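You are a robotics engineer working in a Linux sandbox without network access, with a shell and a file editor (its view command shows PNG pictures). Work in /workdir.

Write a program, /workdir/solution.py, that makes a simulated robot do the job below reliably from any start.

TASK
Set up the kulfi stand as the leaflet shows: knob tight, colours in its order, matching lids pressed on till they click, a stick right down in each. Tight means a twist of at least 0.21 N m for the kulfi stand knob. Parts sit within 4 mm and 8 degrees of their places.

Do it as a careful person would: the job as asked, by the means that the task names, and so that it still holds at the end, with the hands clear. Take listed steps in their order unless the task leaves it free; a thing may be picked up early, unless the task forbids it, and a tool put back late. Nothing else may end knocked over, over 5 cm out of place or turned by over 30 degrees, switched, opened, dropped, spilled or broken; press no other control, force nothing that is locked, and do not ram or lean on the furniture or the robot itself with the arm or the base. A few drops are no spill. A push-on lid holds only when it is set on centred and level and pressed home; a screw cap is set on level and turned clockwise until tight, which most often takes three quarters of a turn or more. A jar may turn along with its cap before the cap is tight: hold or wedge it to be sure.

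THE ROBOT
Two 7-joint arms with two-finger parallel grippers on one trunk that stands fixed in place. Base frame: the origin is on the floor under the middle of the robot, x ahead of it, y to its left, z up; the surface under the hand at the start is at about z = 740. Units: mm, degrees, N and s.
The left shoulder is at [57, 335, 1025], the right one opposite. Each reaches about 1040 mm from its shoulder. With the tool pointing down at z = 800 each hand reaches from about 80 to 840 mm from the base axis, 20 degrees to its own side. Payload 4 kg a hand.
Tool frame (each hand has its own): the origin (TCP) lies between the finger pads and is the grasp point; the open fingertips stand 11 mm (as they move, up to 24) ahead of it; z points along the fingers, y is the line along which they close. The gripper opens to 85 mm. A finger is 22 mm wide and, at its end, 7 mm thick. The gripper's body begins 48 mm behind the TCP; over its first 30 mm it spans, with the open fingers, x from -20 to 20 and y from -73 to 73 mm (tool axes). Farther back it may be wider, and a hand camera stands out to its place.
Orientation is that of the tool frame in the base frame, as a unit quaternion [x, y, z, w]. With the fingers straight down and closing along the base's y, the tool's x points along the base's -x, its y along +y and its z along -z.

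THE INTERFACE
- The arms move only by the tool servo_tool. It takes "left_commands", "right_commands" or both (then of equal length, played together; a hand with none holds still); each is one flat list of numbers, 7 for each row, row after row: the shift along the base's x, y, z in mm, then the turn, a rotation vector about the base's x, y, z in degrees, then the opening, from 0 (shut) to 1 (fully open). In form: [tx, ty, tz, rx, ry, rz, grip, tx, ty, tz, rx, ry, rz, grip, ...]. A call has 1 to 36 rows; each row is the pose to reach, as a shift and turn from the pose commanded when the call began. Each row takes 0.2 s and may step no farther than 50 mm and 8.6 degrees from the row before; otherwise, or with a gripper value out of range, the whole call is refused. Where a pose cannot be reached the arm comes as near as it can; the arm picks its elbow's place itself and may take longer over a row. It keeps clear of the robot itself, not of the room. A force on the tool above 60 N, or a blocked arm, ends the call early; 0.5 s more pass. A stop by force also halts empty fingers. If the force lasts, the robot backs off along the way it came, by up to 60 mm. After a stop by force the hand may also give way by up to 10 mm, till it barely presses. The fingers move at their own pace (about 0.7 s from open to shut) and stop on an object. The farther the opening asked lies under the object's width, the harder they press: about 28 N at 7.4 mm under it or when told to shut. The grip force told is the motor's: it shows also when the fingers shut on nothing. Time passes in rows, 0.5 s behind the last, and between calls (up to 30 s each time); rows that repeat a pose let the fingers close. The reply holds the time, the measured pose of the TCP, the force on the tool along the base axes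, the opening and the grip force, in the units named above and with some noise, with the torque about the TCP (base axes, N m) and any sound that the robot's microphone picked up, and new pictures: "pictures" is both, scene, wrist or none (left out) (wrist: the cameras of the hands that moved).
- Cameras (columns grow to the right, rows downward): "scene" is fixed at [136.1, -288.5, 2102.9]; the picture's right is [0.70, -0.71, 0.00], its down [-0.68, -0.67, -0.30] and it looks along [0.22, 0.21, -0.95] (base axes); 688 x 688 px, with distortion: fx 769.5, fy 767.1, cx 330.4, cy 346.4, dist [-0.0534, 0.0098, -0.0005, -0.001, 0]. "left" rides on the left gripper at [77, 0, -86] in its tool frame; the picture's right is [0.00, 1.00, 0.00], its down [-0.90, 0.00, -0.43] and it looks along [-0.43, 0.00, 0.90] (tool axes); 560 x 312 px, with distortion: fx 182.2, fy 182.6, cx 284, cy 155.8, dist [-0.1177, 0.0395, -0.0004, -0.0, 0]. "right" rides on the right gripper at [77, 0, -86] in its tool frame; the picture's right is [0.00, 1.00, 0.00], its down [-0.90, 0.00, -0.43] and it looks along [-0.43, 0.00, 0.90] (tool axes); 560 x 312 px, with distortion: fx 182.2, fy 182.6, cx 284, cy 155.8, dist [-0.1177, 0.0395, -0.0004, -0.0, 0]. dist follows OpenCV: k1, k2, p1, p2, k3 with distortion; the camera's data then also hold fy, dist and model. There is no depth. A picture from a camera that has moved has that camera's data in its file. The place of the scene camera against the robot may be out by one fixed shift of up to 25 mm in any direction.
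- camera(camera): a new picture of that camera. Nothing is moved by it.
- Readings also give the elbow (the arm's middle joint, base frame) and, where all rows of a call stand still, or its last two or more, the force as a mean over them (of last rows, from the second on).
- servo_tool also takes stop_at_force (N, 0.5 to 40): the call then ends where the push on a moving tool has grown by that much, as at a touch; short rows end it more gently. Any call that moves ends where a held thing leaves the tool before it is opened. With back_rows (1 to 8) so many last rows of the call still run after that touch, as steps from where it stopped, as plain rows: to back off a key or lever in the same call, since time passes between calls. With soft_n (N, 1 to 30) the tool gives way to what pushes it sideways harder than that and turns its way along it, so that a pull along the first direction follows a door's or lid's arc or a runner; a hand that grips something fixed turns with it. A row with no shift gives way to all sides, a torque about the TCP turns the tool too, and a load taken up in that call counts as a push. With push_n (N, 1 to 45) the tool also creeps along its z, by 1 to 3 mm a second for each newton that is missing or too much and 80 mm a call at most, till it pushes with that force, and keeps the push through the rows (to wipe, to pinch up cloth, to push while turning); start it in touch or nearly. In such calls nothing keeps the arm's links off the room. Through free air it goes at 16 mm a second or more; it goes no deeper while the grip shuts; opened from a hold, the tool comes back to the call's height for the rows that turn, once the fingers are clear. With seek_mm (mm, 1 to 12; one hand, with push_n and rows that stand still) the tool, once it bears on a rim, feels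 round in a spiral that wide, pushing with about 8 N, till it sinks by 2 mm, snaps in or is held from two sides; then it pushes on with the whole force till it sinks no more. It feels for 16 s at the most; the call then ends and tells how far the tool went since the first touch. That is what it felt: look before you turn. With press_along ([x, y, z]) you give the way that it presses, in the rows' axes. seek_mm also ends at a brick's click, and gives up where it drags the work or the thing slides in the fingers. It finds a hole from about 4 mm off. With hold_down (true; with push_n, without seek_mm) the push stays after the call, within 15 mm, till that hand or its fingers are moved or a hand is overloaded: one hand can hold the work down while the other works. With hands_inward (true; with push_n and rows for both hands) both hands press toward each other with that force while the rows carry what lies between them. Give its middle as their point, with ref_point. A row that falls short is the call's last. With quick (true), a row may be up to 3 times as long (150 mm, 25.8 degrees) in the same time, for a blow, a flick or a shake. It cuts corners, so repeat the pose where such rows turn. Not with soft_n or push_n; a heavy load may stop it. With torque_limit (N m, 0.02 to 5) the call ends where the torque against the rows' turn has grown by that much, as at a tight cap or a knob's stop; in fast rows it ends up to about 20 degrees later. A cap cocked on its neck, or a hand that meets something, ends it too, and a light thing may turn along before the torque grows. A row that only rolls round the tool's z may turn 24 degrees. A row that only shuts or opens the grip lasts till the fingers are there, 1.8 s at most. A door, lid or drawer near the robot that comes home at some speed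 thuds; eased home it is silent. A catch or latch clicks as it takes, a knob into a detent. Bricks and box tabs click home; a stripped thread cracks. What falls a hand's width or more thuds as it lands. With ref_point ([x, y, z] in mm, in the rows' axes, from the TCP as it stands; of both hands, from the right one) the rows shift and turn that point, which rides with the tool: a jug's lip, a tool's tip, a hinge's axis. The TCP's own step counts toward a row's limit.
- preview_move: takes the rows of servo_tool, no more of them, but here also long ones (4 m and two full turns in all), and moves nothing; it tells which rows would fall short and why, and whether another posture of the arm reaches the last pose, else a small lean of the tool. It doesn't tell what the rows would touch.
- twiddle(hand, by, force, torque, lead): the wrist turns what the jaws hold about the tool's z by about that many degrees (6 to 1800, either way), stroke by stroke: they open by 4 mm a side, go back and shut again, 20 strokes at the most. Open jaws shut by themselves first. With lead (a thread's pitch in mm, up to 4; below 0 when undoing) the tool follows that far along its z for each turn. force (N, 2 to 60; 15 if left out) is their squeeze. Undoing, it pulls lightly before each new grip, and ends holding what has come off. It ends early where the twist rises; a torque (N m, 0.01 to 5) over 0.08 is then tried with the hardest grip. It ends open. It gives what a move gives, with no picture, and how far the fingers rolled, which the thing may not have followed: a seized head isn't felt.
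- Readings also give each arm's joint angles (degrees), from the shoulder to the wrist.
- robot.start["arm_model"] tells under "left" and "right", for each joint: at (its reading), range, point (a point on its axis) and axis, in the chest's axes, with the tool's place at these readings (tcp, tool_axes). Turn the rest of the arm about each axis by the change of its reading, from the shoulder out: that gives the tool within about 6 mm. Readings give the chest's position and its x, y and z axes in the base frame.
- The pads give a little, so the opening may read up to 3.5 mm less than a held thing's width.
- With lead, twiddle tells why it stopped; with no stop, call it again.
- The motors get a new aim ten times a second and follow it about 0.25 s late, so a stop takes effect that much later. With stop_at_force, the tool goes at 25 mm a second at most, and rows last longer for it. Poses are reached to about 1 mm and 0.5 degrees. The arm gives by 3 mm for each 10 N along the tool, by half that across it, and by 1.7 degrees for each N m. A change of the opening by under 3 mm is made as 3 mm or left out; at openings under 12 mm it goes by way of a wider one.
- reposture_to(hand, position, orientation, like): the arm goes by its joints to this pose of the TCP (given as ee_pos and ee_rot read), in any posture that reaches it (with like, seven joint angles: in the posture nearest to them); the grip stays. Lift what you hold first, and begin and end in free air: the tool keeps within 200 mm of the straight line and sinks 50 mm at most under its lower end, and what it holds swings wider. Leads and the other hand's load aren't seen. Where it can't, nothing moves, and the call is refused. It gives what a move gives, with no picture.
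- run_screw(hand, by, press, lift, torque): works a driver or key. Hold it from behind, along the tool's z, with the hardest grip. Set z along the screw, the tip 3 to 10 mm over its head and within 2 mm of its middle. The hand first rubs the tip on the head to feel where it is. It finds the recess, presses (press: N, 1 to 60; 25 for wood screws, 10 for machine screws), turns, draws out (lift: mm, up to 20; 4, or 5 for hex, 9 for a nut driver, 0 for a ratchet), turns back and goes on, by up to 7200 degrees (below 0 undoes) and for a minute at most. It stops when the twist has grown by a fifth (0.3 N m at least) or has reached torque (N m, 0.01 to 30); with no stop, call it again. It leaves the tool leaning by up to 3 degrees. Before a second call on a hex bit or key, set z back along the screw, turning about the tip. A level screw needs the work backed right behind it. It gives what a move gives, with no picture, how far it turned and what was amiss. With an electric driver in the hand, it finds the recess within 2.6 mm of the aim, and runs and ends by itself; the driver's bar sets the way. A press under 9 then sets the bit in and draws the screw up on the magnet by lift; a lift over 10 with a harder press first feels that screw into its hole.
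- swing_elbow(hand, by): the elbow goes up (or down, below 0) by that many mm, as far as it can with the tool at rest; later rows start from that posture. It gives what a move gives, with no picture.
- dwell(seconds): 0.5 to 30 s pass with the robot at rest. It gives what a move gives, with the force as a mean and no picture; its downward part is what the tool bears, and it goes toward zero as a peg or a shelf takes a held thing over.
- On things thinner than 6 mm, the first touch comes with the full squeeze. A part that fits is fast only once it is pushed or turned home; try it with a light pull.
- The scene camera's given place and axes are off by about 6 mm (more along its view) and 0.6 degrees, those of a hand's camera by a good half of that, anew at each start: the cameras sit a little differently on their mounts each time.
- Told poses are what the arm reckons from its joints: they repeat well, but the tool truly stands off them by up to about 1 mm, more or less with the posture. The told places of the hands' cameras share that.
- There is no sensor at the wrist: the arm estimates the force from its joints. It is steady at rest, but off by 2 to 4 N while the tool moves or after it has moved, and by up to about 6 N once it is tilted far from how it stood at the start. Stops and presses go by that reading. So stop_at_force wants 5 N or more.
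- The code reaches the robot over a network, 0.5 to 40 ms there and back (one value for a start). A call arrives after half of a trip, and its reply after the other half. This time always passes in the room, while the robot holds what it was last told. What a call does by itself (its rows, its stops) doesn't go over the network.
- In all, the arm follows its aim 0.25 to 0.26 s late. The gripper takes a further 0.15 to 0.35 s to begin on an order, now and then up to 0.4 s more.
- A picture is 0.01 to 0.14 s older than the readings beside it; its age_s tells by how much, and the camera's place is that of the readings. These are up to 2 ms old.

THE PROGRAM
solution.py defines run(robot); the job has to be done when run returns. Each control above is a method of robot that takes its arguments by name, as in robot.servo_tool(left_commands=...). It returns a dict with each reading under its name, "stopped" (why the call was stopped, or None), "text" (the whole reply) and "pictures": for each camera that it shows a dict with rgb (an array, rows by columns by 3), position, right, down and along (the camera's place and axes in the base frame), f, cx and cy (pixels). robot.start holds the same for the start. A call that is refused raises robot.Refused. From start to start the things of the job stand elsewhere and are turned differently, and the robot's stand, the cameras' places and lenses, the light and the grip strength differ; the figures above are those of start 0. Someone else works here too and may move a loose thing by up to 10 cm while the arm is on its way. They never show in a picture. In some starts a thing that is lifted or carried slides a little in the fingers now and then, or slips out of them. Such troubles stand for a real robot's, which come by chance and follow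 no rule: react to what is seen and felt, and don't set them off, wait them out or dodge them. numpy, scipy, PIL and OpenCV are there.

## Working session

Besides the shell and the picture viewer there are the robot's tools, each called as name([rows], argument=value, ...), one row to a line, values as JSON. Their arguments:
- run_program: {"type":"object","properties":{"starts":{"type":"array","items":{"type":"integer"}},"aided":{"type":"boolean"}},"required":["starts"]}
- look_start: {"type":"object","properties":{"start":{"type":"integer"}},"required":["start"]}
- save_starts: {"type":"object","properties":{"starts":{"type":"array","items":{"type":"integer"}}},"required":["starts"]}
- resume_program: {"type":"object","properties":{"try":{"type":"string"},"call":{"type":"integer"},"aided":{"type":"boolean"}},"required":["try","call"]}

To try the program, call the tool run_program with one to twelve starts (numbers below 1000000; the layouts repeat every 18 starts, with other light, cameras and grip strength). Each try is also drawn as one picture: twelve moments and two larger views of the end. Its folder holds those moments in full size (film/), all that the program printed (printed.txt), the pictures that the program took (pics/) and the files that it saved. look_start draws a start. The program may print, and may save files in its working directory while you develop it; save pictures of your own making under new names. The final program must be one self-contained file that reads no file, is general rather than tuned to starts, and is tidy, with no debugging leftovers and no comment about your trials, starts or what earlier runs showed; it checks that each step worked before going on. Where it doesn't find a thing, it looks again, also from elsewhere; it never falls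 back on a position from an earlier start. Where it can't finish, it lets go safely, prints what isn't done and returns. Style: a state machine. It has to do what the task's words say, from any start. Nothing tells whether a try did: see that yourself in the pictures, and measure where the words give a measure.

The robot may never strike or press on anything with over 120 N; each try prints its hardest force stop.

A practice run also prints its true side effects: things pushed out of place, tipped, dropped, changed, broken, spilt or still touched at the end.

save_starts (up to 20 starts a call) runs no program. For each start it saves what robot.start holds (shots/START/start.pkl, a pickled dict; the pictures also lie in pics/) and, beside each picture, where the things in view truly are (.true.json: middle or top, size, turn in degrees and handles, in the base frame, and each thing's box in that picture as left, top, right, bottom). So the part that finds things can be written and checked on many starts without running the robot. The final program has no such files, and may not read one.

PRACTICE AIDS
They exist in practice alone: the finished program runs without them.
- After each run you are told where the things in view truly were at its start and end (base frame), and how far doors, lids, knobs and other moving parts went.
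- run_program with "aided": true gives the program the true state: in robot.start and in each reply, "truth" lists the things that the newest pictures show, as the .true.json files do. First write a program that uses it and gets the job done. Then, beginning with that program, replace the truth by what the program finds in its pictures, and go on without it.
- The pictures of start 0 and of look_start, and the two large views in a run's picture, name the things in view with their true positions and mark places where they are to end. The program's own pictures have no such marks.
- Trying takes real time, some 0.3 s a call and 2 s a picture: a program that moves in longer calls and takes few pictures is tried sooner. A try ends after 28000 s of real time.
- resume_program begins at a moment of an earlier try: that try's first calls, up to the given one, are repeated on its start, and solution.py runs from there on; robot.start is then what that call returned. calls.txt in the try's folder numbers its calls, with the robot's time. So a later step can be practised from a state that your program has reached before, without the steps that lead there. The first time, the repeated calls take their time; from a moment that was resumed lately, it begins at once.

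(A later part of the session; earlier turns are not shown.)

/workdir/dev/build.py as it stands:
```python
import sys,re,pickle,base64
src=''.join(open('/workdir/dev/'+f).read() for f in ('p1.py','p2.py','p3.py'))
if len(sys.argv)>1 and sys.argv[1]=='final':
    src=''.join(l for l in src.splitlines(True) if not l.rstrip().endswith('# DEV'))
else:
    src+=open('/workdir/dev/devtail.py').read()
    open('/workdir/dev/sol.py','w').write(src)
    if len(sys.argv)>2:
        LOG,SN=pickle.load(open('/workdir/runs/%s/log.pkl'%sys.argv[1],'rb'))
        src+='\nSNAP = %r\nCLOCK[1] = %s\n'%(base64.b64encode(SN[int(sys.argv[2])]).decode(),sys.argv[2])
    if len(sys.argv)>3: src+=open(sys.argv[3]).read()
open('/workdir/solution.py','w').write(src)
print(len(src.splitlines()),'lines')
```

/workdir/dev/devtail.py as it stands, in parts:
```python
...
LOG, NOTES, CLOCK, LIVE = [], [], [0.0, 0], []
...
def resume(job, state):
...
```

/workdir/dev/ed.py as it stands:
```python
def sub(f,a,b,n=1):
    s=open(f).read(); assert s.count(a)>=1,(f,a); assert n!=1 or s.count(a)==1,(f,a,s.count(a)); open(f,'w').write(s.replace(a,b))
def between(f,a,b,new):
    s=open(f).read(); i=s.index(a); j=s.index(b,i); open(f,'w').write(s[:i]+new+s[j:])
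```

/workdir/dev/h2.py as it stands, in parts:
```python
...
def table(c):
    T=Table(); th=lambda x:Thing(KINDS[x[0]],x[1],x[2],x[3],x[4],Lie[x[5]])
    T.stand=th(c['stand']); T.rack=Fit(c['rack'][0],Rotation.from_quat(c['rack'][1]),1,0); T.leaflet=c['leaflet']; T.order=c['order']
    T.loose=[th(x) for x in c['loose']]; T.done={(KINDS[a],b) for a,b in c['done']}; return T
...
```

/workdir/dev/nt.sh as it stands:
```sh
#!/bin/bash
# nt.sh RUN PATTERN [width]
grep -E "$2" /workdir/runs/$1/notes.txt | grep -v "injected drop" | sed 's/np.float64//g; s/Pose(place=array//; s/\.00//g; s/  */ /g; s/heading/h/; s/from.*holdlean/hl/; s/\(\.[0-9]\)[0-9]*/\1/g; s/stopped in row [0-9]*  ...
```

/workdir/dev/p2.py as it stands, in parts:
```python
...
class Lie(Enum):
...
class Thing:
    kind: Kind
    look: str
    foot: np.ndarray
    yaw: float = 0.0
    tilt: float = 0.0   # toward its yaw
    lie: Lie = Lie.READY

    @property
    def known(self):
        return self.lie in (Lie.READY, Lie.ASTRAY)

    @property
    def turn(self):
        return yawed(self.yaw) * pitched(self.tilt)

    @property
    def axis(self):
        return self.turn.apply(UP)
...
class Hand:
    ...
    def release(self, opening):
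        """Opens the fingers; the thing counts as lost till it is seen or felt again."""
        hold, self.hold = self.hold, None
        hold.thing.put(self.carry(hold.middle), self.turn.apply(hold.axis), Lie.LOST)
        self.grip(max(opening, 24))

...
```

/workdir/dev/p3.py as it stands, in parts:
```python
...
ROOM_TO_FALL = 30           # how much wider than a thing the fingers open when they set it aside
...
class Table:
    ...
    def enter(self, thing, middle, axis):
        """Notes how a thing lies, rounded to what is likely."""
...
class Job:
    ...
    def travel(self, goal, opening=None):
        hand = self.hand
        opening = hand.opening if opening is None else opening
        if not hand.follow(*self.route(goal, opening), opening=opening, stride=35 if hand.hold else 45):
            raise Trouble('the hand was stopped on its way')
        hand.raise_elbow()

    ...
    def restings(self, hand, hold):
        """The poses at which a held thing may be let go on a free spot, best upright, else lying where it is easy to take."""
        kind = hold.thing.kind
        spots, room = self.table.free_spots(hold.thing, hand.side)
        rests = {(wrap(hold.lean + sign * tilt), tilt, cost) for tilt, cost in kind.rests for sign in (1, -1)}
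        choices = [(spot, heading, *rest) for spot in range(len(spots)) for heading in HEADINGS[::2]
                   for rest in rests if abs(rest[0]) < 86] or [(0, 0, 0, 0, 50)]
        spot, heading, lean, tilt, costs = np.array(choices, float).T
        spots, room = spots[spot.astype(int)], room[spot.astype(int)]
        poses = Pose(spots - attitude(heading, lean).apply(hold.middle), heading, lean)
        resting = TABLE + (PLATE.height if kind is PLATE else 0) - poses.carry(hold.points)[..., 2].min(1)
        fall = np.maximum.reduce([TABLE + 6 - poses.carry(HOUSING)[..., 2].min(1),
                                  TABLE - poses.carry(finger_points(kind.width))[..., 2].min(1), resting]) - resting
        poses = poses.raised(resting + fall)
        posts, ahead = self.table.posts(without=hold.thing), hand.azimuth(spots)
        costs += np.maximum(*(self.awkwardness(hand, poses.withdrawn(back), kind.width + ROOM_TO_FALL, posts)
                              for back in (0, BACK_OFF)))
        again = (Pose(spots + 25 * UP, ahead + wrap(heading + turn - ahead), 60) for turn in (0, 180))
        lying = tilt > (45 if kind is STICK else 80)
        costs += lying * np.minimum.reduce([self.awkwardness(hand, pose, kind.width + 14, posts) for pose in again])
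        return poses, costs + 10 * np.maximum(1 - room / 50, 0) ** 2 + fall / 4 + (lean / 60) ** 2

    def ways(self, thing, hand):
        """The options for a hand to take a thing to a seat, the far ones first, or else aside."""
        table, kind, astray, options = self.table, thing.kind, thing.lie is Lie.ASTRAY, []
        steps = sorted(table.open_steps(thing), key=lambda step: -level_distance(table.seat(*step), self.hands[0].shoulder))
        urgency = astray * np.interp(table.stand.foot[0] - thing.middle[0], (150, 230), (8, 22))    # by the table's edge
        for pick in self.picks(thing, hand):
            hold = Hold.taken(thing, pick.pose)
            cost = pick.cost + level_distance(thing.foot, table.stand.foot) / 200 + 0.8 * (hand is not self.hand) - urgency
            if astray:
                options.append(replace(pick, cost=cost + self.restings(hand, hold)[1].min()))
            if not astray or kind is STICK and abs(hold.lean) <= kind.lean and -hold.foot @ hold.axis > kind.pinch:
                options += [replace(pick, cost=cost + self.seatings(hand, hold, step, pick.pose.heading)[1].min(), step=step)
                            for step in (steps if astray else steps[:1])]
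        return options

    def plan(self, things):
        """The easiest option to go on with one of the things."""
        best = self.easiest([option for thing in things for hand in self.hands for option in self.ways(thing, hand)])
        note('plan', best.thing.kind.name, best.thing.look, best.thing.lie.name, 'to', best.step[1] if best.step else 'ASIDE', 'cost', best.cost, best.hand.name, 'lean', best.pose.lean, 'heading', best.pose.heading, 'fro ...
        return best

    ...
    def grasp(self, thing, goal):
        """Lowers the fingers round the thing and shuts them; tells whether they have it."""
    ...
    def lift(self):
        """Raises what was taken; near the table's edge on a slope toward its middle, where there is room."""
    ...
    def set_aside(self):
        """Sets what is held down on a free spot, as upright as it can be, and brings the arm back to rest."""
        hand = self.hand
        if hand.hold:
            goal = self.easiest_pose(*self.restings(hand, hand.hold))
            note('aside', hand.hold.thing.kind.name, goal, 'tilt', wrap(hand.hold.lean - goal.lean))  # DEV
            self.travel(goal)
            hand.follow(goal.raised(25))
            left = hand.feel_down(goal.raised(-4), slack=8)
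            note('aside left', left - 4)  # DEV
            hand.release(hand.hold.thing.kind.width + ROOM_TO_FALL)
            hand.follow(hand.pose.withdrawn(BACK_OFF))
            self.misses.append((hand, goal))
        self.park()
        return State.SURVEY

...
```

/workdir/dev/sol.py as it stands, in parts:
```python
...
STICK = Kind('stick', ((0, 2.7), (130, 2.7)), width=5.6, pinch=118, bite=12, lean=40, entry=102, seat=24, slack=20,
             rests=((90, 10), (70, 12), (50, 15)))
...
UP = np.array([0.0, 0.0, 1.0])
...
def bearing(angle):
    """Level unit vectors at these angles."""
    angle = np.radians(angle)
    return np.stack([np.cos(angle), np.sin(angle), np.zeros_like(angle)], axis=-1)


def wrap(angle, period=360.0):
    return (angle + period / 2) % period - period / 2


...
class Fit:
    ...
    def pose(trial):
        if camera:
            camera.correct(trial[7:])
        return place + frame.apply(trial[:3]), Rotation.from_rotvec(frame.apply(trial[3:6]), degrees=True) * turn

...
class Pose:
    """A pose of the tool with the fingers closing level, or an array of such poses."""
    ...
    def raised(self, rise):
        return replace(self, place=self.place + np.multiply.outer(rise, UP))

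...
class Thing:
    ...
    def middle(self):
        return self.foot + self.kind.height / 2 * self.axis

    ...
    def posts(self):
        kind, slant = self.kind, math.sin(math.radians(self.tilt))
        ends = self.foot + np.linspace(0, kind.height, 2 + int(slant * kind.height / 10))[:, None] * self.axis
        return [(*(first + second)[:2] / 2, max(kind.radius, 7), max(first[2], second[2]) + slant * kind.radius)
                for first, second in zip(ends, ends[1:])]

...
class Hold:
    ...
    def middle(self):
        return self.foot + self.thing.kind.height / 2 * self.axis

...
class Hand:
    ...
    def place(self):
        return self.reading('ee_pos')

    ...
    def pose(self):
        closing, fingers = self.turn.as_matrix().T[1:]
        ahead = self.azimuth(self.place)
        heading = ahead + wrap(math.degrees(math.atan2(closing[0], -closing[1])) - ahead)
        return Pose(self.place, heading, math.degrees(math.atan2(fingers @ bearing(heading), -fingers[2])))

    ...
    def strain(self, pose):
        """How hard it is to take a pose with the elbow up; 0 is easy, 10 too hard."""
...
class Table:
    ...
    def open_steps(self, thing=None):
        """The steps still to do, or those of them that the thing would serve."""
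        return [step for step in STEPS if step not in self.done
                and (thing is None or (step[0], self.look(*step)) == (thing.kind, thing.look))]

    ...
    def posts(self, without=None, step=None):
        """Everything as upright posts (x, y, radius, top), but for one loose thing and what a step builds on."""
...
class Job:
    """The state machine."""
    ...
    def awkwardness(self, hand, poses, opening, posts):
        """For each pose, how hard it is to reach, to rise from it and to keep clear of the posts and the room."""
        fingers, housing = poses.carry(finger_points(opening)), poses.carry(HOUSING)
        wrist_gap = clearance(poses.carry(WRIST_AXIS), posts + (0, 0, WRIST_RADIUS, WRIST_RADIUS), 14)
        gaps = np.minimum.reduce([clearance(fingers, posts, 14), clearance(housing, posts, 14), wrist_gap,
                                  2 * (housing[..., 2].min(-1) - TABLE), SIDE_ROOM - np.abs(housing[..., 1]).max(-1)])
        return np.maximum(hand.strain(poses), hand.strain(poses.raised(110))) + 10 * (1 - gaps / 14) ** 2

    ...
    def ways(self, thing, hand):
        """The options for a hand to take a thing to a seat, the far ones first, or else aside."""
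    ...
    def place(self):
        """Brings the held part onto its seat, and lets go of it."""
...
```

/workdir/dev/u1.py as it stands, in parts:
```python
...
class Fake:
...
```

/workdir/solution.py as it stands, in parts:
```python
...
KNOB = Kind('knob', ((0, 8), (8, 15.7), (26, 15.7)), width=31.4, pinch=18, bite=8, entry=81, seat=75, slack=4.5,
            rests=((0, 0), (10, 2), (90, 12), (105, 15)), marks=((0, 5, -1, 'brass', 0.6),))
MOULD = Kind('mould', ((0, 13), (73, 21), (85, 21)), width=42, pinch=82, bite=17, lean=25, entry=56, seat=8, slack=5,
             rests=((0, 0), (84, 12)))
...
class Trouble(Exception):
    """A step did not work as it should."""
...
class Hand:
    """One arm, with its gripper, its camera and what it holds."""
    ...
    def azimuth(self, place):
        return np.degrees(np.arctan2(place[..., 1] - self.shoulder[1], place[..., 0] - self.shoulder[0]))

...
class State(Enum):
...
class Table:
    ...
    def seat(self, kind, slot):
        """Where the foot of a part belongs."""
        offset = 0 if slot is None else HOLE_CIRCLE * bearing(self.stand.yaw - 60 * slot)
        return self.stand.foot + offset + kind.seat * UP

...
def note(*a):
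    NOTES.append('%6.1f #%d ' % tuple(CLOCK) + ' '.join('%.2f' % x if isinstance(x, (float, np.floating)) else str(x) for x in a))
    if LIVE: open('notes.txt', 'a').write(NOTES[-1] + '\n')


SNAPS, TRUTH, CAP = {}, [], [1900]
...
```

run_program(starts=[59,61,63,64,65,67], aided=true)

```text
start 59: the program ran to its end; ended at 1624 s after 917 calls; force stops 0; side effects: none; picture: runs/029_start59/film.png
truly, at the start (base frame, mm): kulfi stand middle [446.0, 80.0, 780.0], turned -91.0 degrees; holed kulfi plate middle [568.0, 344.0, 748.0], turned 172.0 degrees; filled kulfi mould middle [321.0, 328.0, 782.0], turned 3.0 degrees; kulfi stick middle [599.0, -1.0, 813.0], turned -81.0 degrees; filled kulfi mould middle [398.0, 469.0, 782.0], turned 118.0 degrees; kulfi stick middle [607.0, -41.0, 813.0], turned -81.0 degrees; filled kulfi mould middle [389.0, 353.0, 782.0], turned 88.0 degrees; kulfi stick middle [611.0, -80.0, 813.0], turned -81.0 degrees; filled kulfi mould middle [246.0, 326.0, 782.0], turned -90.0 degrees; kulfi stick middle [619.0, -120.0, 813.0], turned -81.0 degrees; filled kulfi mould middle [380.0, 241.0, 782.0], turned -56.0 degrees; kulfi stick middle [625.0, -159.0, 813.0], turned -81.0 degrees; filled kulfi mould middle [273.0, 188.0, 782.0], turned -136.0 degrees; kulfi stick middle [630.0, -199.0, 813.0], turned -81.0 degrees; kulfi stand knob middle [264.0, 117.0, 753.0], turned 157.0 degrees; kulfi mould lid middle [301.0, -275.0, 749.0], turned 122.0 degrees
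truly, at the end (base frame, mm): kulfi stand middle [447.0, 78.0, 780.0], turned -91.0 degrees; holed kulfi plate middle [446.0, 78.0, 800.0], turned -151.0 degrees; filled kulfi mould middle [448.0, 139.0, 790.0], turned 18.0 degrees; kulfi stick middle [391.0, 48.0, 829.0], turned 33.0 degrees; filled kulfi mould middle [393.0, 109.0, 790.0], turned 157.0 degrees; kulfi stick middle [500.0, 108.0, 829.0], turned -92.0 degrees; filled kulfi mould middle [391.0, 48.0, 790.0], turned 88.0 degrees; kulfi stick middle [393.0, 108.0, 829.0], turned 6.0 degrees; filled kulfi mould middle [444.0, 15.0, 790.0], turned -104.0 degrees; kulfi stick middle [447.0, 139.0, 829.0], turned -84.0 degrees; filled kulfi mould middle [499.0, 45.0, 790.0], turned -61.0 degrees; kulfi stick middle [444.0, 16.0, 829.0], turned 11.0 degrees; kulfi stick middle [498.0, 45.0, 829.0], turned -81.0 degrees; kulfi stand knob middle [447.0, 78.0, 828.0], turned -100.0 degrees; kulfi mould lid middle [444.0, 15.0, 833.0], turned 96.0 degrees; kulfi mould lid middle [499.0, 45.0, 833.0], turned -45.0 degrees
475 PLACE: injected drop
584 PLACE: injected drop
733 PLACE: injected drop
914 SET_ASIDE: injected drop
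1252 SET_ASIDE: injected drop
1624 the kulfi stand is set up

start 61: the program ran to its end; ended at 1395 s after 852 calls; force stops 0; side effects: none; picture: runs/029_start61/film.png
truly, at the start (base frame, mm): kulfi stand middle [625.0, 29.0, 780.0], turned -91.0 degrees; holed kulfi plate middle [698.0, 335.0, 748.0], turned 84.0 degrees; filled kulfi mould middle [408.0, 106.0, 782.0], turned 22.0 degrees; kulfi stick middle [697.0, -132.0, 813.0], turned -61.0 degrees; filled kulfi mould middle [563.0, 414.0, 782.0], turned -180.0 degrees; kulfi stick middle [718.0, -167.0, 813.0], turned -61.0 degrees; filled kulfi mould middle [431.0, 184.0, 782.0], turned -113.0 degrees; kulfi stick middle [736.0, -202.0, 813.0], turned -61.0 degrees; filled kulfi mould middle [431.0, 341.0, 782.0], turned 163.0 degrees; kulfi stick middle [757.0, -237.0, 813.0], turned -61.0 degrees; filled kulfi mould middle [439.0, 269.0, 782.0], turned 39.0 degrees; kulfi stick middle [776.0, -271.0, 813.0], turned -61.0 degrees; filled kulfi mould middle [573.0, 170.0, 782.0], turned -83.0 degrees; kulfi stick middle [794.0, -307.0, 813.0], turned -61.0 degrees; kulfi stand knob middle [420.0, -4.0, 753.0], turned 107.0 degrees; kulfi mould lid middle [485.0, -274.0, 749.0], turned -58.0 degrees
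truly, at the end (base frame, mm): kulfi stand middle [626.0, 29.0, 780.0], turned -91.0 degrees; holed kulfi plate middle [626.0, 29.0, 800.0], turned 89.0 degrees; filled kulfi mould middle [627.0, 91.0, 790.0], turned 10.0 degrees; kulfi stick middle [680.0, 58.0, 829.0], turned -50.0 degrees; filled kulfi mould middle [574.0, 61.0, 790.0], turned -130.0 degrees; kulfi stick middle [624.0, -33.0, 829.0], turned -97.0 degrees; filled kulfi mould middle [571.0, -1.0, 790.0], turned -113.0 degrees; kulfi stick middle [627.0, 90.0, 829.0], turned -59.0 degrees; filled kulfi mould middle [624.0, -34.0, 790.0], turned 175.0 degrees; kulfi stick middle [571.0, -2.0, 829.0], turned -121.0 degrees; filled kulfi mould middle [680.0, -4.0, 790.0], turned 20.0 degrees; kulfi stick middle [680.0, -3.0, 829.0], turned -57.0 degrees; filled kulfi mould middle [681.0, 59.0, 790.0], turned -76.0 degrees; kulfi stick middle [573.0, 61.0, 829.0], turned -62.0 degrees; kulfi stand knob middle [626.0, 29.0, 828.0], turned -157.0 degrees; kulfi mould lid middle [624.0, -34.0, 833.0], turned 15.0 degrees
535 PLACE: injected drop
633 PLACE: injected drop
802 SET_ASIDE: injected drop
1137 SET_ASIDE: injected drop
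1395 the kulfi stand is set up

start 63: the program ran to its end; ended at 1295 s after 772 calls; force stops 0; side effects: none; picture: runs/029_start63/film.png
truly, at the start (base frame, mm): kulfi stand middle [542.0, -34.0, 780.0], turned -82.0 degrees; holed kulfi plate middle [613.0, 256.0, 748.0], turned -86.0 degrees; filled kulfi mould middle [381.0, -57.0, 782.0], turned -129.0 degrees; kulfi stick middle [607.0, -203.0, 813.0], turned -79.0 degrees; filled kulfi mould middle [415.0, 114.0, 782.0], turned -22.0 degrees; kulfi stick middle [617.0, -243.0, 813.0], turned -79.0 degrees; filled kulfi mould middle [433.0, 187.0, 782.0], turned 27.0 degrees; kulfi stick middle [623.0, -282.0, 813.0], turned -79.0 degrees; filled kulfi mould middle [324.0, 99.0, 782.0], turned -40.0 degrees; kulfi stick middle [633.0, -321.0, 813.0], turned -79.0 degrees; filled kulfi mould middle [342.0, 219.0, 782.0], turned -24.0 degrees; kulfi stick middle [640.0, -360.0, 813.0], turned -79.0 degrees; filled kulfi mould middle [337.0, 312.0, 782.0], turned 170.0 degrees; kulfi stick middle [647.0, -399.0, 813.0], turned -79.0 degrees; kulfi stand knob middle [343.0, -144.0, 753.0], turned -52.0 degrees; kulfi mould lid middle [501.0, -453.0, 749.0], turned -127.0 degrees
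truly, at the end (base frame, mm): kulfi stand middle [542.0, -35.0, 780.0], turned -82.0 degrees; holed kulfi plate middle [542.0, -35.0, 800.0], turned -82.0 degrees; filled kulfi mould middle [534.0, 27.0, 790.0], turned -132.0 degrees; kulfi stick middle [591.0, 4.0, 829.0], turned -69.0 degrees; filled kulfi mould middle [600.0, -58.0, 790.0], turned -1.0 degrees; kulfi stick middle [493.0, -74.0, 829.0], turned 87.0 degrees; filled kulfi mould middle [592.0, 4.0, 790.0], turned 35.0 degrees; kulfi stick middle [600.0, -58.0, 829.0], turned -55.0 degrees; filled kulfi mould middle [551.0, -96.0, 790.0], turned -34.0 degrees; kulfi stick middle [484.0, -12.0, 829.0], turned -32.0 degrees; filled kulfi mould middle [484.0, -12.0, 790.0], turned -1.0 degrees; kulfi stick middle [533.0, 27.0, 829.0], turned -73.0 degrees; filled kulfi mould middle [493.0, -74.0, 790.0], turned 122.0 degrees; kulfi stick middle [550.0, -96.0, 829.0], turned 111.0 degrees; kulfi stand knob middle [542.0, -35.0, 828.0], turned 44.0 degrees; kulfi mould lid middle [551.0, -96.0, 833.0], turned -98.0 degrees
510 PLACE: injected drop
612 PLACE: injected drop
747 PLACE: injected drop
1295 the kulfi stand is set up

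start 64: the program ran to its end; ended at 1606 s after 950 calls; force stops 0; side effects: none; picture: runs/029_start64/film.png
truly, at the start (base frame, mm): kulfi stand middle [562.0, -52.0, 780.0], turned -89.0 degrees; holed kulfi plate middle [675.0, 164.0, 748.0], turned -92.0 degrees; filled kulfi mould middle [354.0, 19.0, 782.0], turned -90.0 degrees; kulfi stick middle [643.0, -259.0, 813.0], turned -81.0 degrees; filled kulfi mould middle [502.0, 134.0, 782.0], turned -103.0 degrees; kulfi stick middle [651.0, -298.0, 813.0], turned -81.0 degrees; filled kulfi mould middle [488.0, 240.0, 782.0], turned 144.0 degrees; kulfi stick middle [656.0, -338.0, 813.0], turned -81.0 degrees; filled kulfi mould middle [462.0, 318.0, 782.0], turned -13.0 degrees; kulfi stick middle [664.0, -377.0, 813.0], turned -81.0 degrees; filled kulfi mould middle [397.0, -94.0, 782.0], turned -116.0 degrees; kulfi stick middle [670.0, -417.0, 813.0], turned -81.0 degrees; filled kulfi mould middle [431.0, 148.0, 782.0], turned 30.0 degrees; kulfi stick middle [675.0, -456.0, 813.0], turned -81.0 degrees; kulfi stand knob middle [420.0, 9.0, 753.0], turned -14.0 degrees; kulfi mould lid middle [384.0, -388.0, 749.0], turned 53.0 degrees
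truly, at the end (base frame, mm): kulfi stand middle [562.0, -52.0, 780.0], turned -89.0 degrees; holed kulfi plate middle [562.0, -52.0, 800.0], turned -89.0 degrees; filled kulfi mould middle [562.0, 10.0, 790.0], turned -89.0 degrees; kulfi stick middle [563.0, -114.0, 829.0], turned -153.0 degrees; filled kulfi mould middle [508.0, -22.0, 790.0], turned -132.0 degrees; kulfi stick middle [615.0, -20.0, 829.0], turned -79.0 degrees; filled kulfi mould middle [509.0, -84.0, 790.0], turned 92.0 degrees; kulfi stick middle [509.0, -83.0, 829.0], turned 94.0 degrees; filled kulfi mould middle [562.0, -114.0, 790.0], turned 28.0 degrees; kulfi stick middle [616.0, -82.0, 829.0], turned -78.0 degrees; filled kulfi mould middle [617.0, -82.0, 790.0], turned -133.0 degrees; kulfi stick middle [508.0, -22.0, 829.0], turned 141.0 degrees; filled kulfi mould middle [614.0, -20.0, 790.0], turned 41.0 degrees; kulfi stick middle [562.0, 10.0, 829.0], turned -81.0 degrees; kulfi stand knob middle [562.0, -52.0, 828.0], turned 87.0 degrees; kulfi mould lid middle [562.0, -114.0, 833.0], turned 64.0 degrees
499 PLACE: injected drop
595 PLACE: injected drop
710 PLACE: injected drop
980 FETCH: the stick slipped out of the fingers
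1148 SET_ASIDE: injected drop
1391 SET_ASIDE: injected drop
1606 the kulfi stand is set up

start 65: the program ran to its end; ended at 1907 s after 1082 calls; force stops 0; side effects: none; picture: runs/029_start65/film.png
truly, at the start (base frame, mm): kulfi stand middle [570.0, 80.0, 780.0], turned -90.0 degrees; holed kulfi plate middle [679.0, 380.0, 748.0], turned -179.0 degrees; filled kulfi mould middle [411.0, 130.0, 782.0], turned 71.0 degrees; kulfi stick middle [669.0, -95.0, 813.0], turned -83.0 degrees; filled kulfi mould middle [515.0, 327.0, 782.0], turned -106.0 degrees; kulfi stick middle [675.0, -135.0, 813.0], turned -83.0 degrees; filled kulfi mould middle [378.0, 465.0, 782.0], turned 24.0 degrees; kulfi stick middle [678.0, -175.0, 813.0], turned -83.0 degrees; filled kulfi mould middle [443.0, 392.0, 782.0], turned -72.0 degrees; kulfi stick middle [685.0, -215.0, 813.0], turned -83.0 degrees; filled kulfi mould middle [328.0, 288.0, 782.0], turned -56.0 degrees; kulfi stick middle [689.0, -255.0, 813.0], turned -83.0 degrees; filled kulfi mould middle [528.0, 237.0, 782.0], turned -95.0 degrees; kulfi stick middle [692.0, -294.0, 813.0], turned -83.0 degrees; kulfi stand knob middle [413.0, 38.0, 753.0], turned 121.0 degrees; kulfi mould lid middle [395.0, -249.0, 749.0], turned -170.0 degrees
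truly, at the end (base frame, mm): kulfi stand middle [570.0, 80.0, 780.0], turned -90.0 degrees; holed kulfi plate middle [570.0, 80.0, 800.0], turned -150.0 degrees; filled kulfi mould middle [570.0, 142.0, 790.0], turned 62.0 degrees; kulfi stick middle [608.0, -464.0, 743.0], turned 168.0 degrees; filled kulfi mould middle [625.0, 50.0, 790.0], turned -155.0 degrees; kulfi stick middle [623.0, 111.0, 829.0], turned -64.0 degrees; filled kulfi mould middle [516.0, 50.0, 790.0], turned -57.0 degrees; kulfi stick middle [513.0, -347.0, 743.0], turned -71.0 degrees; filled kulfi mould middle [570.0, 18.0, 790.0], turned -72.0 degrees; kulfi stick middle [570.0, 141.0, 829.0], turned -54.0 degrees; filled kulfi mould middle [516.0, 112.0, 790.0], turned -54.0 degrees; kulfi stick middle [516.0, 112.0, 829.0], turned 23.0 degrees; filled kulfi mould middle [623.0, 112.0, 790.0], turned -94.0 degrees; kulfi stick middle [625.0, 49.0, 829.0], turned -60.0 degrees; kulfi stand knob middle [570.0, 80.0, 828.0], turned -137.0 degrees; kulfi mould lid middle [570.0, 18.0, 833.0], turned -179.0 degrees
72 FETCH: the plate slipped out of the fingers
527 PLACE: injected drop
624 PLACE: injected drop
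750 PLACE: injected drop
905 SET_ASIDE: injected drop
1339 SET_ASIDE: injected drop
1658 SET_ASIDE: the stick slipped out of the fingers
1863 FETCH: the stick slipped out of the fingers
CAP

start 67: the program ran to its end; ended at 1902 s after 1122 calls; force stops 0; side effects: none; picture: runs/029_start67/film.png
truly, at the start (base frame, mm): kulfi stand middle [513.0, -24.0, 780.0], turned -85.0 degrees; holed kulfi plate middle [584.0, 240.0, 748.0], turned 150.0 degrees; filled kulfi mould middle [343.0, 129.0, 782.0], turned -165.0 degrees; kulfi stick middle [637.0, -231.0, 813.0], turned -121.0 degrees; filled kulfi mould middle [666.0, 60.0, 782.0], turned -131.0 degrees; kulfi stick middle [617.0, -267.0, 813.0], turned -121.0 degrees; filled kulfi mould middle [337.0, 50.0, 782.0], turned 13.0 degrees; kulfi stick middle [595.0, -299.0, 813.0], turned -121.0 degrees; filled kulfi mould middle [364.0, 291.0, 782.0], turned -81.0 degrees; kulfi stick middle [575.0, -335.0, 813.0], turned -121.0 degrees; filled kulfi mould middle [418.0, 164.0, 782.0], turned 53.0 degrees; kulfi stick middle [555.0, -369.0, 813.0], turned -121.0 degrees; filled kulfi mould middle [496.0, 404.0, 782.0], turned 96.0 degrees; kulfi stick middle [533.0, -402.0, 813.0], turned -121.0 degrees; kulfi stand knob middle [375.0, -125.0, 753.0], turned -109.0 degrees; kulfi mould lid middle [450.0, -411.0, 749.0], turned -115.0 degrees
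truly, at the end (base frame, mm): kulfi stand middle [511.0, -21.0, 780.0], turned -84.0 degrees; holed kulfi plate middle [511.0, -21.0, 800.0], turned 155.0 degrees; filled kulfi mould middle [506.0, 41.0, 791.0], turned -166.0 degrees; kulfi stick middle [461.0, -56.0, 829.0], turned -43.0 degrees; filled kulfi mould middle [454.0, 5.0, 790.0], turned -22.0 degrees; kulfi stick middle [562.0, 15.0, 829.0], turned -115.0 degrees; filled kulfi mould middle [562.0, 15.0, 790.0], turned 41.0 degrees; kulfi stick middle [537.0, -35.0, 799.0], turned 123.0 degrees; filled kulfi mould middle [516.0, -83.0, 790.0], turned -64.0 degrees; kulfi stick middle [506.0, 41.0, 829.0], turned -122.0 degrees; filled kulfi mould middle [568.0, -47.0, 790.0], turned 44.0 degrees; kulfi stick middle [454.0, 5.0, 829.0], turned -8.0 degrees; filled kulfi mould middle [460.0, -57.0, 790.0], turned 35.0 degrees; kulfi stick middle [569.0, -47.0, 829.0], turned -121.0 degrees; kulfi stand knob middle [511.0, -21.0, 828.0], turned -13.0 degrees; kulfi mould lid middle [516.0, -83.0, 833.0], turned -81.0 degrees
209 FETCH: the mould slipped out of the fingers
657 PLACE: injected drop
757 PLACE: injected drop
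893 PLACE: injected drop
1262 SET_ASIDE: injected drop
1412 a stick is not in sight
1440 FETCH: the stick slipped out of the fingers
1561 a stick is not in sight
1705 a stick is not in sight
1868 a stick is not in sight
CAP
```

```bash
cd /workdir/dev; for s in 59 61 63 64; do awk '/STATE CHECK_ALL/{f=1} f' /workdir/runs/029_start$s/notes.txt | grep -E "stand|built" | sed 's/  */ /g' | awk '/built/{printf "%s:%s ", $5,$9} !/built/{printf "[%s %s %s] ", $3,$4,$5}'; echo; done; ./nt.sh 029_start65 "PRINT|FOUND|plan .*ASTRAY|grasp|shut|draw|STOP" 140 | awk '($1>1600 && $1<1665) || ($1>1820 && $1<1870)';  ./nt.sh 029_start64 "PRINT|plan .*ASTRAY|grasp|shut|draw|STOP" 140 | awk '$1>940 && $1<985'; cat /workdir/runs/029_start*/notes.txt | grep -E "aside left" | awk '{printf "%s ", $5}'; echo;  cat /workdir/runs/029_start*/notes.txt | grep -E "set down stick" | awk '{printf "%s ", $7}'
```

```text
[stand 0.99 0.17] [stand yaw 28.41] 0:0.84 1:0.63 2:0.77 3:1.00 4:1.00 5:0.88 [PRINT the kulfi] 
[stand 0.99 0.07] [stand yaw 28.84] 0:0.87 1:0.72 2:0.76 3:0.89 4:1.00 5:0.98 [PRINT the kulfi] 
[stand 1.00 0.20] [stand yaw 38.09] 0:0.99 1:0.75 2:0.98 3:1.00 4:0.95 5:0.89 [PRINT the kulfi] 
[stand 1.00 0.10] [stand yaw 31.55] 0:0.93 1:0.70 2:0.79 3:1.00 4:0.96 5:0.84 [PRINT the kulfi] 
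1603.5 #935 FOUND stick cane ASTRAY match 0.8 middle [ 514.3 -347.0 742.7 ] yaw -160.8 tilt 90 TRUE [513.0, -347.0, 743.0] tilt 90 d [ 1.3 -
1620.5 #945 FOUND stick cane ASTRAY match 0.9 middle [ 633.1 -459.1 742.7 ] yaw 79.9 tilt 90 TRUE [632.0, -459.0, 743.0] tilt 90 d [ 1.2 -0.
1625.7 #948 plan stick cane ASTRAY to ASIDE cost 6.6 right lean 0 h 80 hl 90
1650.2 #951 grasp left -0.4 err [ 0.9 0.1 -0.4]
1651.8 #952 shut 5.6 41.5 [-0.1 0.0 -0.6]
1651.8 #953 draw out [0. 0. 0.]
1657.1 #957 STOP (right hand): the held thing left the tool
1658.4 #958 PRINT SET_ASIDE: the stick slipped out of the fingers
1827.9 #1046 FOUND stick cane ASTRAY match 0.8 middle [ 513.9 -347.5 742.7 ] yaw 19.1 tilt 90 TRUE [513.0, -347.0, 743.0] tilt 90 d [ 1. -0.
1835.1 #1049 plan stick cane ASTRAY to ASIDE cost 6.7 right lean -15 h -100 hl 75
1858.4 #1052 grasp left -0.9 err [-0.1 -0. -0.9]
1859.9 #1053 shut 5.6 41.0 [ 0.6 -0.4 -0.7]
1859.9 #1054 draw out [-0. -0. 0.]
1861.8 #1055 STOP (right hand): the held thing left the tool
1862.9 #1056 PRINT FETCH: the stick slipped out of the fingers
 964.7 #621 plan stick cane ASTRAY to ASIDE cost 4.6 left lean 10 h -60 hl -80
 975.8 #624 grasp left -1.0 err [ 0.3 0.0 -1.0]
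 977.2 #625 shut 5.5 23.6 [-1.4 -1.6 -0.9]
 977.2 #626 draw out [-0. 0. 0.]
 978.4 #627 STOP (left hand): the held thing left the tool
 979.6 #628 PRINT FETCH: the stick slipped out of the fingers
-0.27 -1.27 -1.17 -1.13 -0.82 -1.03 -1.17 -0.86 -1.07 -1.06 -1.02 -0.97 -1.04 -0.67 -1.06 -4.05 -0.67 -0.57 0.51 -0.92 -1.01 
-0.09 -0.09 -0.00 -0.24 -0.81 0.30 -0.14 0.13 -0.13 -0.05 -0.33 0.51 -0.40 -0.42 0.08 -0.58 0.15 -1.16 0.03 -0.10 -4.80 -0.40 -1.61 -0.35 0.16 -0.06 0.04 0.20 0.31 0.76 -3.87 0.47 -0.63 
```

```bash
cd /workdir/dev; ./nt.sh 029_start65 "INJECT|FOUND|plan .*ASTRAY|aside stick|out of reach" 125 | awk '$1>900' | sed 's/stick cane ASTRAY//; s/TRUE.*//; s/match 0.. middle//' | awk '!/out of reach/ || n++<6' | head -48
```

```text
 902.5 #581 aside stick ([ 525.4, -463.7, 766.5]), h=(60.0), lean=(-10.0)) tilt -90
 904.6 #582 INJECT drop stick row 4 [ 543. -232.3 879.2]
 943.4 #608 FOUND   [609.8 -89.1 742.7 ] yaw 97.5 tilt 90 
 961.8 #619 FOUND   [ 584.2 -203.2 742.7 ] yaw -24.5 tilt 90 
 978.2 #629 FOUND   [645.7 -8.9 774.5] yaw 117.9 tilt 60.3 
 985.0 #632 plan  to ASIDE cost 5.4 right lean 25 h 100 hl 115
1017.5 #640 aside stick ([ 594.2, -418.5, 767.3]), h=(60.0), lean=(25.0)) tilt 90
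1066.9 #670 FOUND   [ 571.6 -458.7 742.7 ] yaw 60.2 tilt 90 
1084.8 #681 FOUND   [ 584.2 -203.9 742.7 ] yaw 155.3 tilt 90 
1102.4 #691 FOUND   [642.1 -3.1 781.9 ] yaw 116.6 tilt 64.9 
1127.9 #696 plan  to ASIDE cost 6.0 left lean 15 h -20 hl -75
1143.0 #703 aside stick ([600.1, 264.9 , 767.0]), h=(80.0), lean=(150000000000028)) tilt -90
1196.3 #735 FOUND   [ 571.7 -459.1 742.7 ] yaw -119.7 tilt 90 
1220.0 #748 FOUND   [608.8 319.9 742.7 ] yaw -100.3 tilt 90 
1243.2 #760 FOUND   [642.3 -2.4 783.5] yaw 116.7 tilt 63.2 
1266.4 #765 plan  to 4 cost 3.1 left lean 50 h -100 hl -40
1321.5 #794 plan  to ASIDE cost 9.1 right lean 0 h 60 hl 90
1335.7 #801 aside stick ([ 510.9, -174.0, 765.0]), h=(-40.0), lean=(0.0)) tilt 90
1338.2 #802 INJECT drop stick row 6 [ 557.2 -303.3 877.7]
1380.8 #829 FOUND   [ 513.7 -347.3 742.7 ] yaw 19.4 tilt 90 
1399.6 #840 FOUND   [643.3 -5.8 783.3] yaw 117.5 tilt 61.4 
1406.1 #843 plan  to ASIDE cost 7.8 right lean 30 h 110 hl -88.7
1437.0 #852 aside stick ([ 634.5, -435.8, 782.4]), h=(-100.0), lean=(-18.7)) tilt -70
1495.7 #884 FOUND   [ 514.3 -347.2 742.7 ] yaw -160.8 tilt 90 
1510.5 #893 FOUND   [ 636.7 -433.9 742.7 ] yaw 80.2 tilt 90 
1517.7 #896 plan  to ASIDE cost 6.2 right lean 0 h 80 hl 90
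1545.7 #903 aside stick ([ 621.2, -511.4, 765.0]), h=(-100.0), lean=(0.0)) tilt 90
1603.5 #935 FOUND   [ 514.3 -347.0 742.7 ] yaw -160.8 tilt 90 
1620.5 #945 FOUND   [ 633.1 -459.1 742.7 ] yaw 79.9 tilt 90 
1625.7 #948 plan  to ASIDE cost 6.6 right lean 0 h 80 hl 90
1654.0 #955 aside stick ([ 619.5, -407.7, 765.0]), h=(80.0), lean=(0.0)) tilt 90
1702.7 #984 FOUND   [ 613.4 -437.7 742.7 ] yaw -102.2 tilt 90 
1723.5 #995 FOUND   [ 514.2 -347.2 742.7 ] yaw 19.2 tilt 90 
1731.5 #998 plan  to ASIDE cost 5.9 right lean 0 h 80 hl 90
1759.6 #1005 aside stick ([ 619.8, -407.3, 765.0]), h=(80.0), lean=(0.0)) tilt 90
1807.5 #1035 FOUND   [ 612.0 -460.5 742.7 ] yaw 80.0 tilt 90 
1827.9 #1046 FOUND   [ 513.9 -347.5 742.7 ] yaw 19.1 tilt 90 
1835.1 #1049 plan  to ASIDE cost 6.7 right lean -15 h -100 hl 75
1899.7 #1080 FOUND   [ 608.7 -464.0 742.7 ] yaw -102.1 tilt 90 
```

```bash
cd /workdir/dev; cat > u3.py <<'E'
import sys,sol,base64
from u1 import *
def load(run,t):
    LOG,SN=pickle.load(open('/workdir/runs/%s/log.pkl'%run,'rb'))
    calls=[int(l.split()[1][1:]) for l in open('/workdir/runs/%s/notes.txt'%run) if 'STATE FETCH' in l and float(l.split()[0])>=t]
    rob=Fake(0); rob.w=5.6; job=Job(rob); sol.SNAP=base64.b64encode(SN[calls[0]]).decode(); resume(job,None)
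    for h in job.hands: rob.r.update({k:v for k,v in h.reply.items() if k.startswith(h.name)})
    return rob,job,calls[0]
if __name__=='__main__':
  for t in (1625,1731):
    rob,job,c=load('029_start65',t); T=job.table; print(T.open_steps()[0][1],[s[1] for s in T.open_steps()],len(job.misses))
    for th in T.loose:
      for h in job.hands:
        ops=job.ways(th,h)
        for direct in (0,1):
            o=min([o for o in ops if bool(o.step)==direct],key=lambda o:o.cost,default=None)
            if o: print(th.middle.round(),round(th.yaw),h.name,'direct' if direct else 'aside',round(o.cost,1),o.pose.heading,o.pose.lean,'strain',h.strain(o.pose).round(1),'awk',job.awkwardness(h,Pose(o.pose.place[None],np.array([o.pose.heading]),np.array([o.pose.lean])),19.6,T.posts(without=th)).round(1))
E
python u3.py; ./nt.sh 029_start65 "out of reach|PREVIEW" 200 | awk '$1>1500' | head -5
```

```text
2 [2, 3] 2
[ 514. -347.  743.] -161 right aside 7.7 20.0 0 strain 0.0 awk [0.]
[ 514. -347.  743.] -161 left aside 22.9 -10.0 35 strain 5.8 awk [7.7]
[ 633. -459.  743.] 80 right aside 6.6 -100.0 0 strain 0.4 awk [0.4]
[ 633. -459.  743.] 80 left aside 26.9 -70.0 65 strain 6.8 awk [6.8]
[ 633. -459.  743.] 80 left direct 29.9 -70.0 50 strain 6.8 awk [16.6]
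2 [2, 3] 2
[ 613. -438.  743.] -102 right aside 6.0 -100.0 0 strain 0.4 awk [0.4]
[ 613. -438.  743.] -102 left aside 21.9 -80.0 65 strain 5.8 awk [6.7]
[ 514. -347.  743.] 19 right aside 8.0 20.0 0 strain 0.0 awk [0.]
[ 514. -347.  743.] 19 left aside 23.3 -10.0 35 strain 5.8 awk [7.8]
```

```bash
cd /workdir/dev; cat > e12.py <<'E'
from ed import *
between('p3.py','''        chosen = (costs - inset''','''        best = (costs <= np.roll''','')
E
python e12.py; python build.py; time python u3.py; python - <<'E'
from u3 import *
rob,job,c=load('029_start65',1731); T=job.table; th=T.loose[0]; h=job.hands[0]
for hd in (-100,80):
  for inset in (0,53,106):
    p=th.grasp(np.full(4,hd*1.),np.array([50,55,60,65.]),np.full(4,inset))
    print(hd,inset,p.place[0],h.strain(p),h.strain(p.raised(110)),job.awkwardness(h,p,19.6,T.posts(without=th)))
E
```

```text
2067 lines
2 [2, 3] 2
[ 514. -347.  743.] -161 right aside 7.7 20.0 0 strain 0.0 awk [0.]
[ 514. -347.  743.] -161 right direct 16.0 40.0 50 strain 8.7 awk [8.7]
[ 514. -347.  743.] -161 left aside 22.9 -10.0 35 strain 5.8 awk [7.7]
[ 633. -459.  743.] 80 right aside 6.6 -100.0 0 strain 0.4 awk [0.4]
[ 633. -459.  743.] 80 right direct 13.3 -110.0 50 strain 2.2 awk [8.7]
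[ 633. -459.  743.] 80 left aside 26.9 -70.0 65 strain 6.8 awk [6.8]
[ 633. -459.  743.] 80 left direct 29.9 -70.0 50 strain 6.8 awk [16.6]
2 [2, 3] 2
[ 613. -438.  743.] -102 right aside 6.0 -100.0 0 strain 0.4 awk [0.4]
[ 613. -438.  743.] -102 left aside 21.9 -80.0 65 strain 5.8 awk [6.7]
[ 514. -347.  743.] 19 right aside 8.0 20.0 0 strain 0.0 awk [0.]
[ 514. -347.  743.] 19 left aside 23.3 -10.0 35 strain 5.8 awk [7.8]
-100 0 [ 603.98 -479.72  764.54] [0.54 0.72 0.92 1.1 ] [0.43 0.43 0.43 0.48] [ 0.54  0.72  2.13 11.56]
-100 53 [ 615.2  -427.92  764.54] [0.56 0.67 0.77 0.85] [0.48 0.48 0.48 0.49] [ 0.56  0.67  6.71 43.08]
-100 106 [ 626.43 -376.13  764.54] [0.58 0.62 0.65 0.77] [0.54 0.54 0.54 0.54] [10.38 32.32 68.71 76.01]
80 0 [ 600.5  -499.43  764.54] [0.61 0.65 0.67 0.95] [0.56 0.56 0.56 0.56] [418.9  579.23 733.24 869.88]
80 53 [ 611.73 -447.64  764.54] [0.57 0.66 0.75 0.81] [0.5 0.5 0.5 0.5] [ 77.17 153.28 236.86 316.86]
80 106 [ 622.95 -395.84  764.54] [0.52 0.66 0.82 0.96] [0.44 0.44 0.44 0.46] [ 0.52  1.09 14.26 37.9 ]
real	1m43.823s
user	1m42.164s
sys	0m0.350s
```

```bash
cd /workdir/dev; cat > e13.py <<'E'
from ed import *
sub('p3.py','''        again = (Pose(spots + 25 * UP, ahead + wrap(heading + turn - ahead), 60) for turn in (0, 180))
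''','''        rear = (kind is STICK) * (kind.pinch - kind.height / 2)
        again = (Pose(spots - rear * bearing(heading + turn) + 25 * UP, ahead + wrap(heading + turn - ahead), 58)
                 for turn in (0, 180))
''')
sub('p3.py','''cost=cost + self.restings(hand, hold)[1].min()))''','''cost=cost + self.restings(hand, hold)[1].min() + 4 * thing.asides))''')
sub('p3.py','''            hand.release(hand.hold.thing.kind.width + ROOM_TO_FALL)
''','''            thing = hand.hold.thing
            thing.asides += 1
            hand.release(thing.kind.width + ROOM_TO_FALL)
''')
sub('p2.py','''    lie: Lie = Lie.READY

    @property
    def known''','''    lie: Lie = Lie.READY
    asides: int = 0     # how often it was set aside

    @property
    def known''')
E
python e13.py; python build.py; cat x5.py; python - <<'E'
from u3 import *
rob,job,c=load('029_start65',1731); T=job.table; th=T.loose[0]
for n in range(3):
    o=job.plan([th]); print([n[11:] for n in NOTES if 'plan' in n]); NOTES.clear()
    if o.step: break
    job.travel(o.pose.raised(30),19.6); job.grasp(o.thing,o.pose); job.lift(); job.set_aside(); T.enter(th,th.middle,th.axis); print(th.middle,th.yaw)
E
```

```text
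2072 lines


RNG, COUNT = [], Counter()
CAP[0] = 1500
_lift = Job.lift


def lift(self):
    _lift(self)
    if not RNG: RNG.append(np.random.default_rng(int(self.robot.start['pictures']['scene']['rgb'].astype(int).sum()) % 100000))
    rng, hand, table = RNG[0], self.hand, self.table
    kind = hand.hold.thing.kind
    if self.step is None or kind is PLATE: return
    COUNT[kind.name] += 1
    self.entries.clear(); self.misses.clear()
    if kind is KNOB and COUNT['knob'] >= 4 or CLOCK[0] > 750:
        STEPS.sort(key=lambda s: s[0] is not LID)
    if kind is KNOB and rng.random() < 0.35:
        at = table.stand.foot + rng.uniform(35, 75) * bearing(rng.uniform(0, 360))
        goal = Pose(at * (1, 1, 0) + 875 * UP, hand.azimuth(at), 0)
    else:
        at = table.free_spots(hand.hold.thing, hand.side)[0][rng.integers(3)]
        lean = rng.uniform(0, 75) if kind is KNOB else rng.uniform(60, 85)
        goal = Pose(at * (1, 1, 0) + rng.uniform(850, 900) * UP, hand.azimuth(at) + rng.choice((-60, 60)), lean)
    self.travel(goal)
    note('INJECT drop', kind.name, goal)
    hand.release(85)
    raise Trouble('injected drop')


Job.lift = lift
['lan stick cane ASTRAY to ASIDE cost 6.55 right lean 0 heading 80.00 from [ 627.23 -374.25  742.7 ] holdlean 90.00']
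[ 610.57 -460.    742.7 ] -100.00000000000001
['lan stick cane ASTRAY to 3 cost 6.19 right lean 55 heading -110.00 from [ 621.86 -395.99  742.7 ] holdlean -35.00']
```

```bash
cd /workdir/dev; cat > x7.py <<'E'


ODDS = {'plate': 0, 'knob': 0.4, 'mould': 0.55, 'lid': 0.0, 'stick': 0}
LAST = 8
TRIED, ARMED, RNG = set(), [], []
CAP[0] = 1400
_lift, _send, _complete = Job.lift, Hand.send, Job.complete


def lift(self):
    _lift(self)
    if not RNG: RNG.append(np.random.default_rng(int(self.robot.start['pictures']['scene']['rgb'].astype(int).sum()) % 100000))
    rng, hand, n = RNG[0], self.hand, len(self.table.done)
    kind = hand.hold.thing.kind
    ARMED.clear()
    if n in TRIED or not self.step: return
    TRIED.add(n)
    if rng.random() > ODDS[kind.name]: return
    if kind is KNOB:
        at = self.table.seat(MOULD, int(rng.integers(6)))
        self.travel(Pose(at * (1, 1, 0) + 885 * UP, hand.azimuth(at), 0))
        note('INJECT drop knob into hole')
        hand.release(85)
        raise Trouble('injected drop')
    ARMED.extend([rng.uniform(0.65, 1)] if rng.random() < 0.5 else [None, rng.uniform(0, 0.9)])


def send(self, rows, **options):
    if ARMED and self.hold:
        share, kind = ARMED.pop(0), self.hold.thing.kind
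        if share is not None:
            rows = np.array(rows, float)
            k = int(share * len(rows))
            rows = rows[:k + 3]
            rows[k:, 6] = max(kind.width + 14, 24)
            _send(self, rows, **options)
            note('INJECT drop', kind.name, 'row', k, self.place)
            if self.hold: self.release(kind.width + 14)
            raise Trouble('injected drop')
    return _send(self, rows, **options)


def complete(self):
    state = _complete(self)
    if len(self.table.done) >= LAST:
        self.table.open_steps = lambda: []
        return State.DONE
    return state


Job.lift, Hand.send, Job.complete = lift, send, complete
_stroke = Job.stroke
def stroke(self):
    _stroke(self)
    return True
Job.stroke = stroke
E
python build.py; cat x7.py >> ../solution.py
```

```text
2072 lines
```

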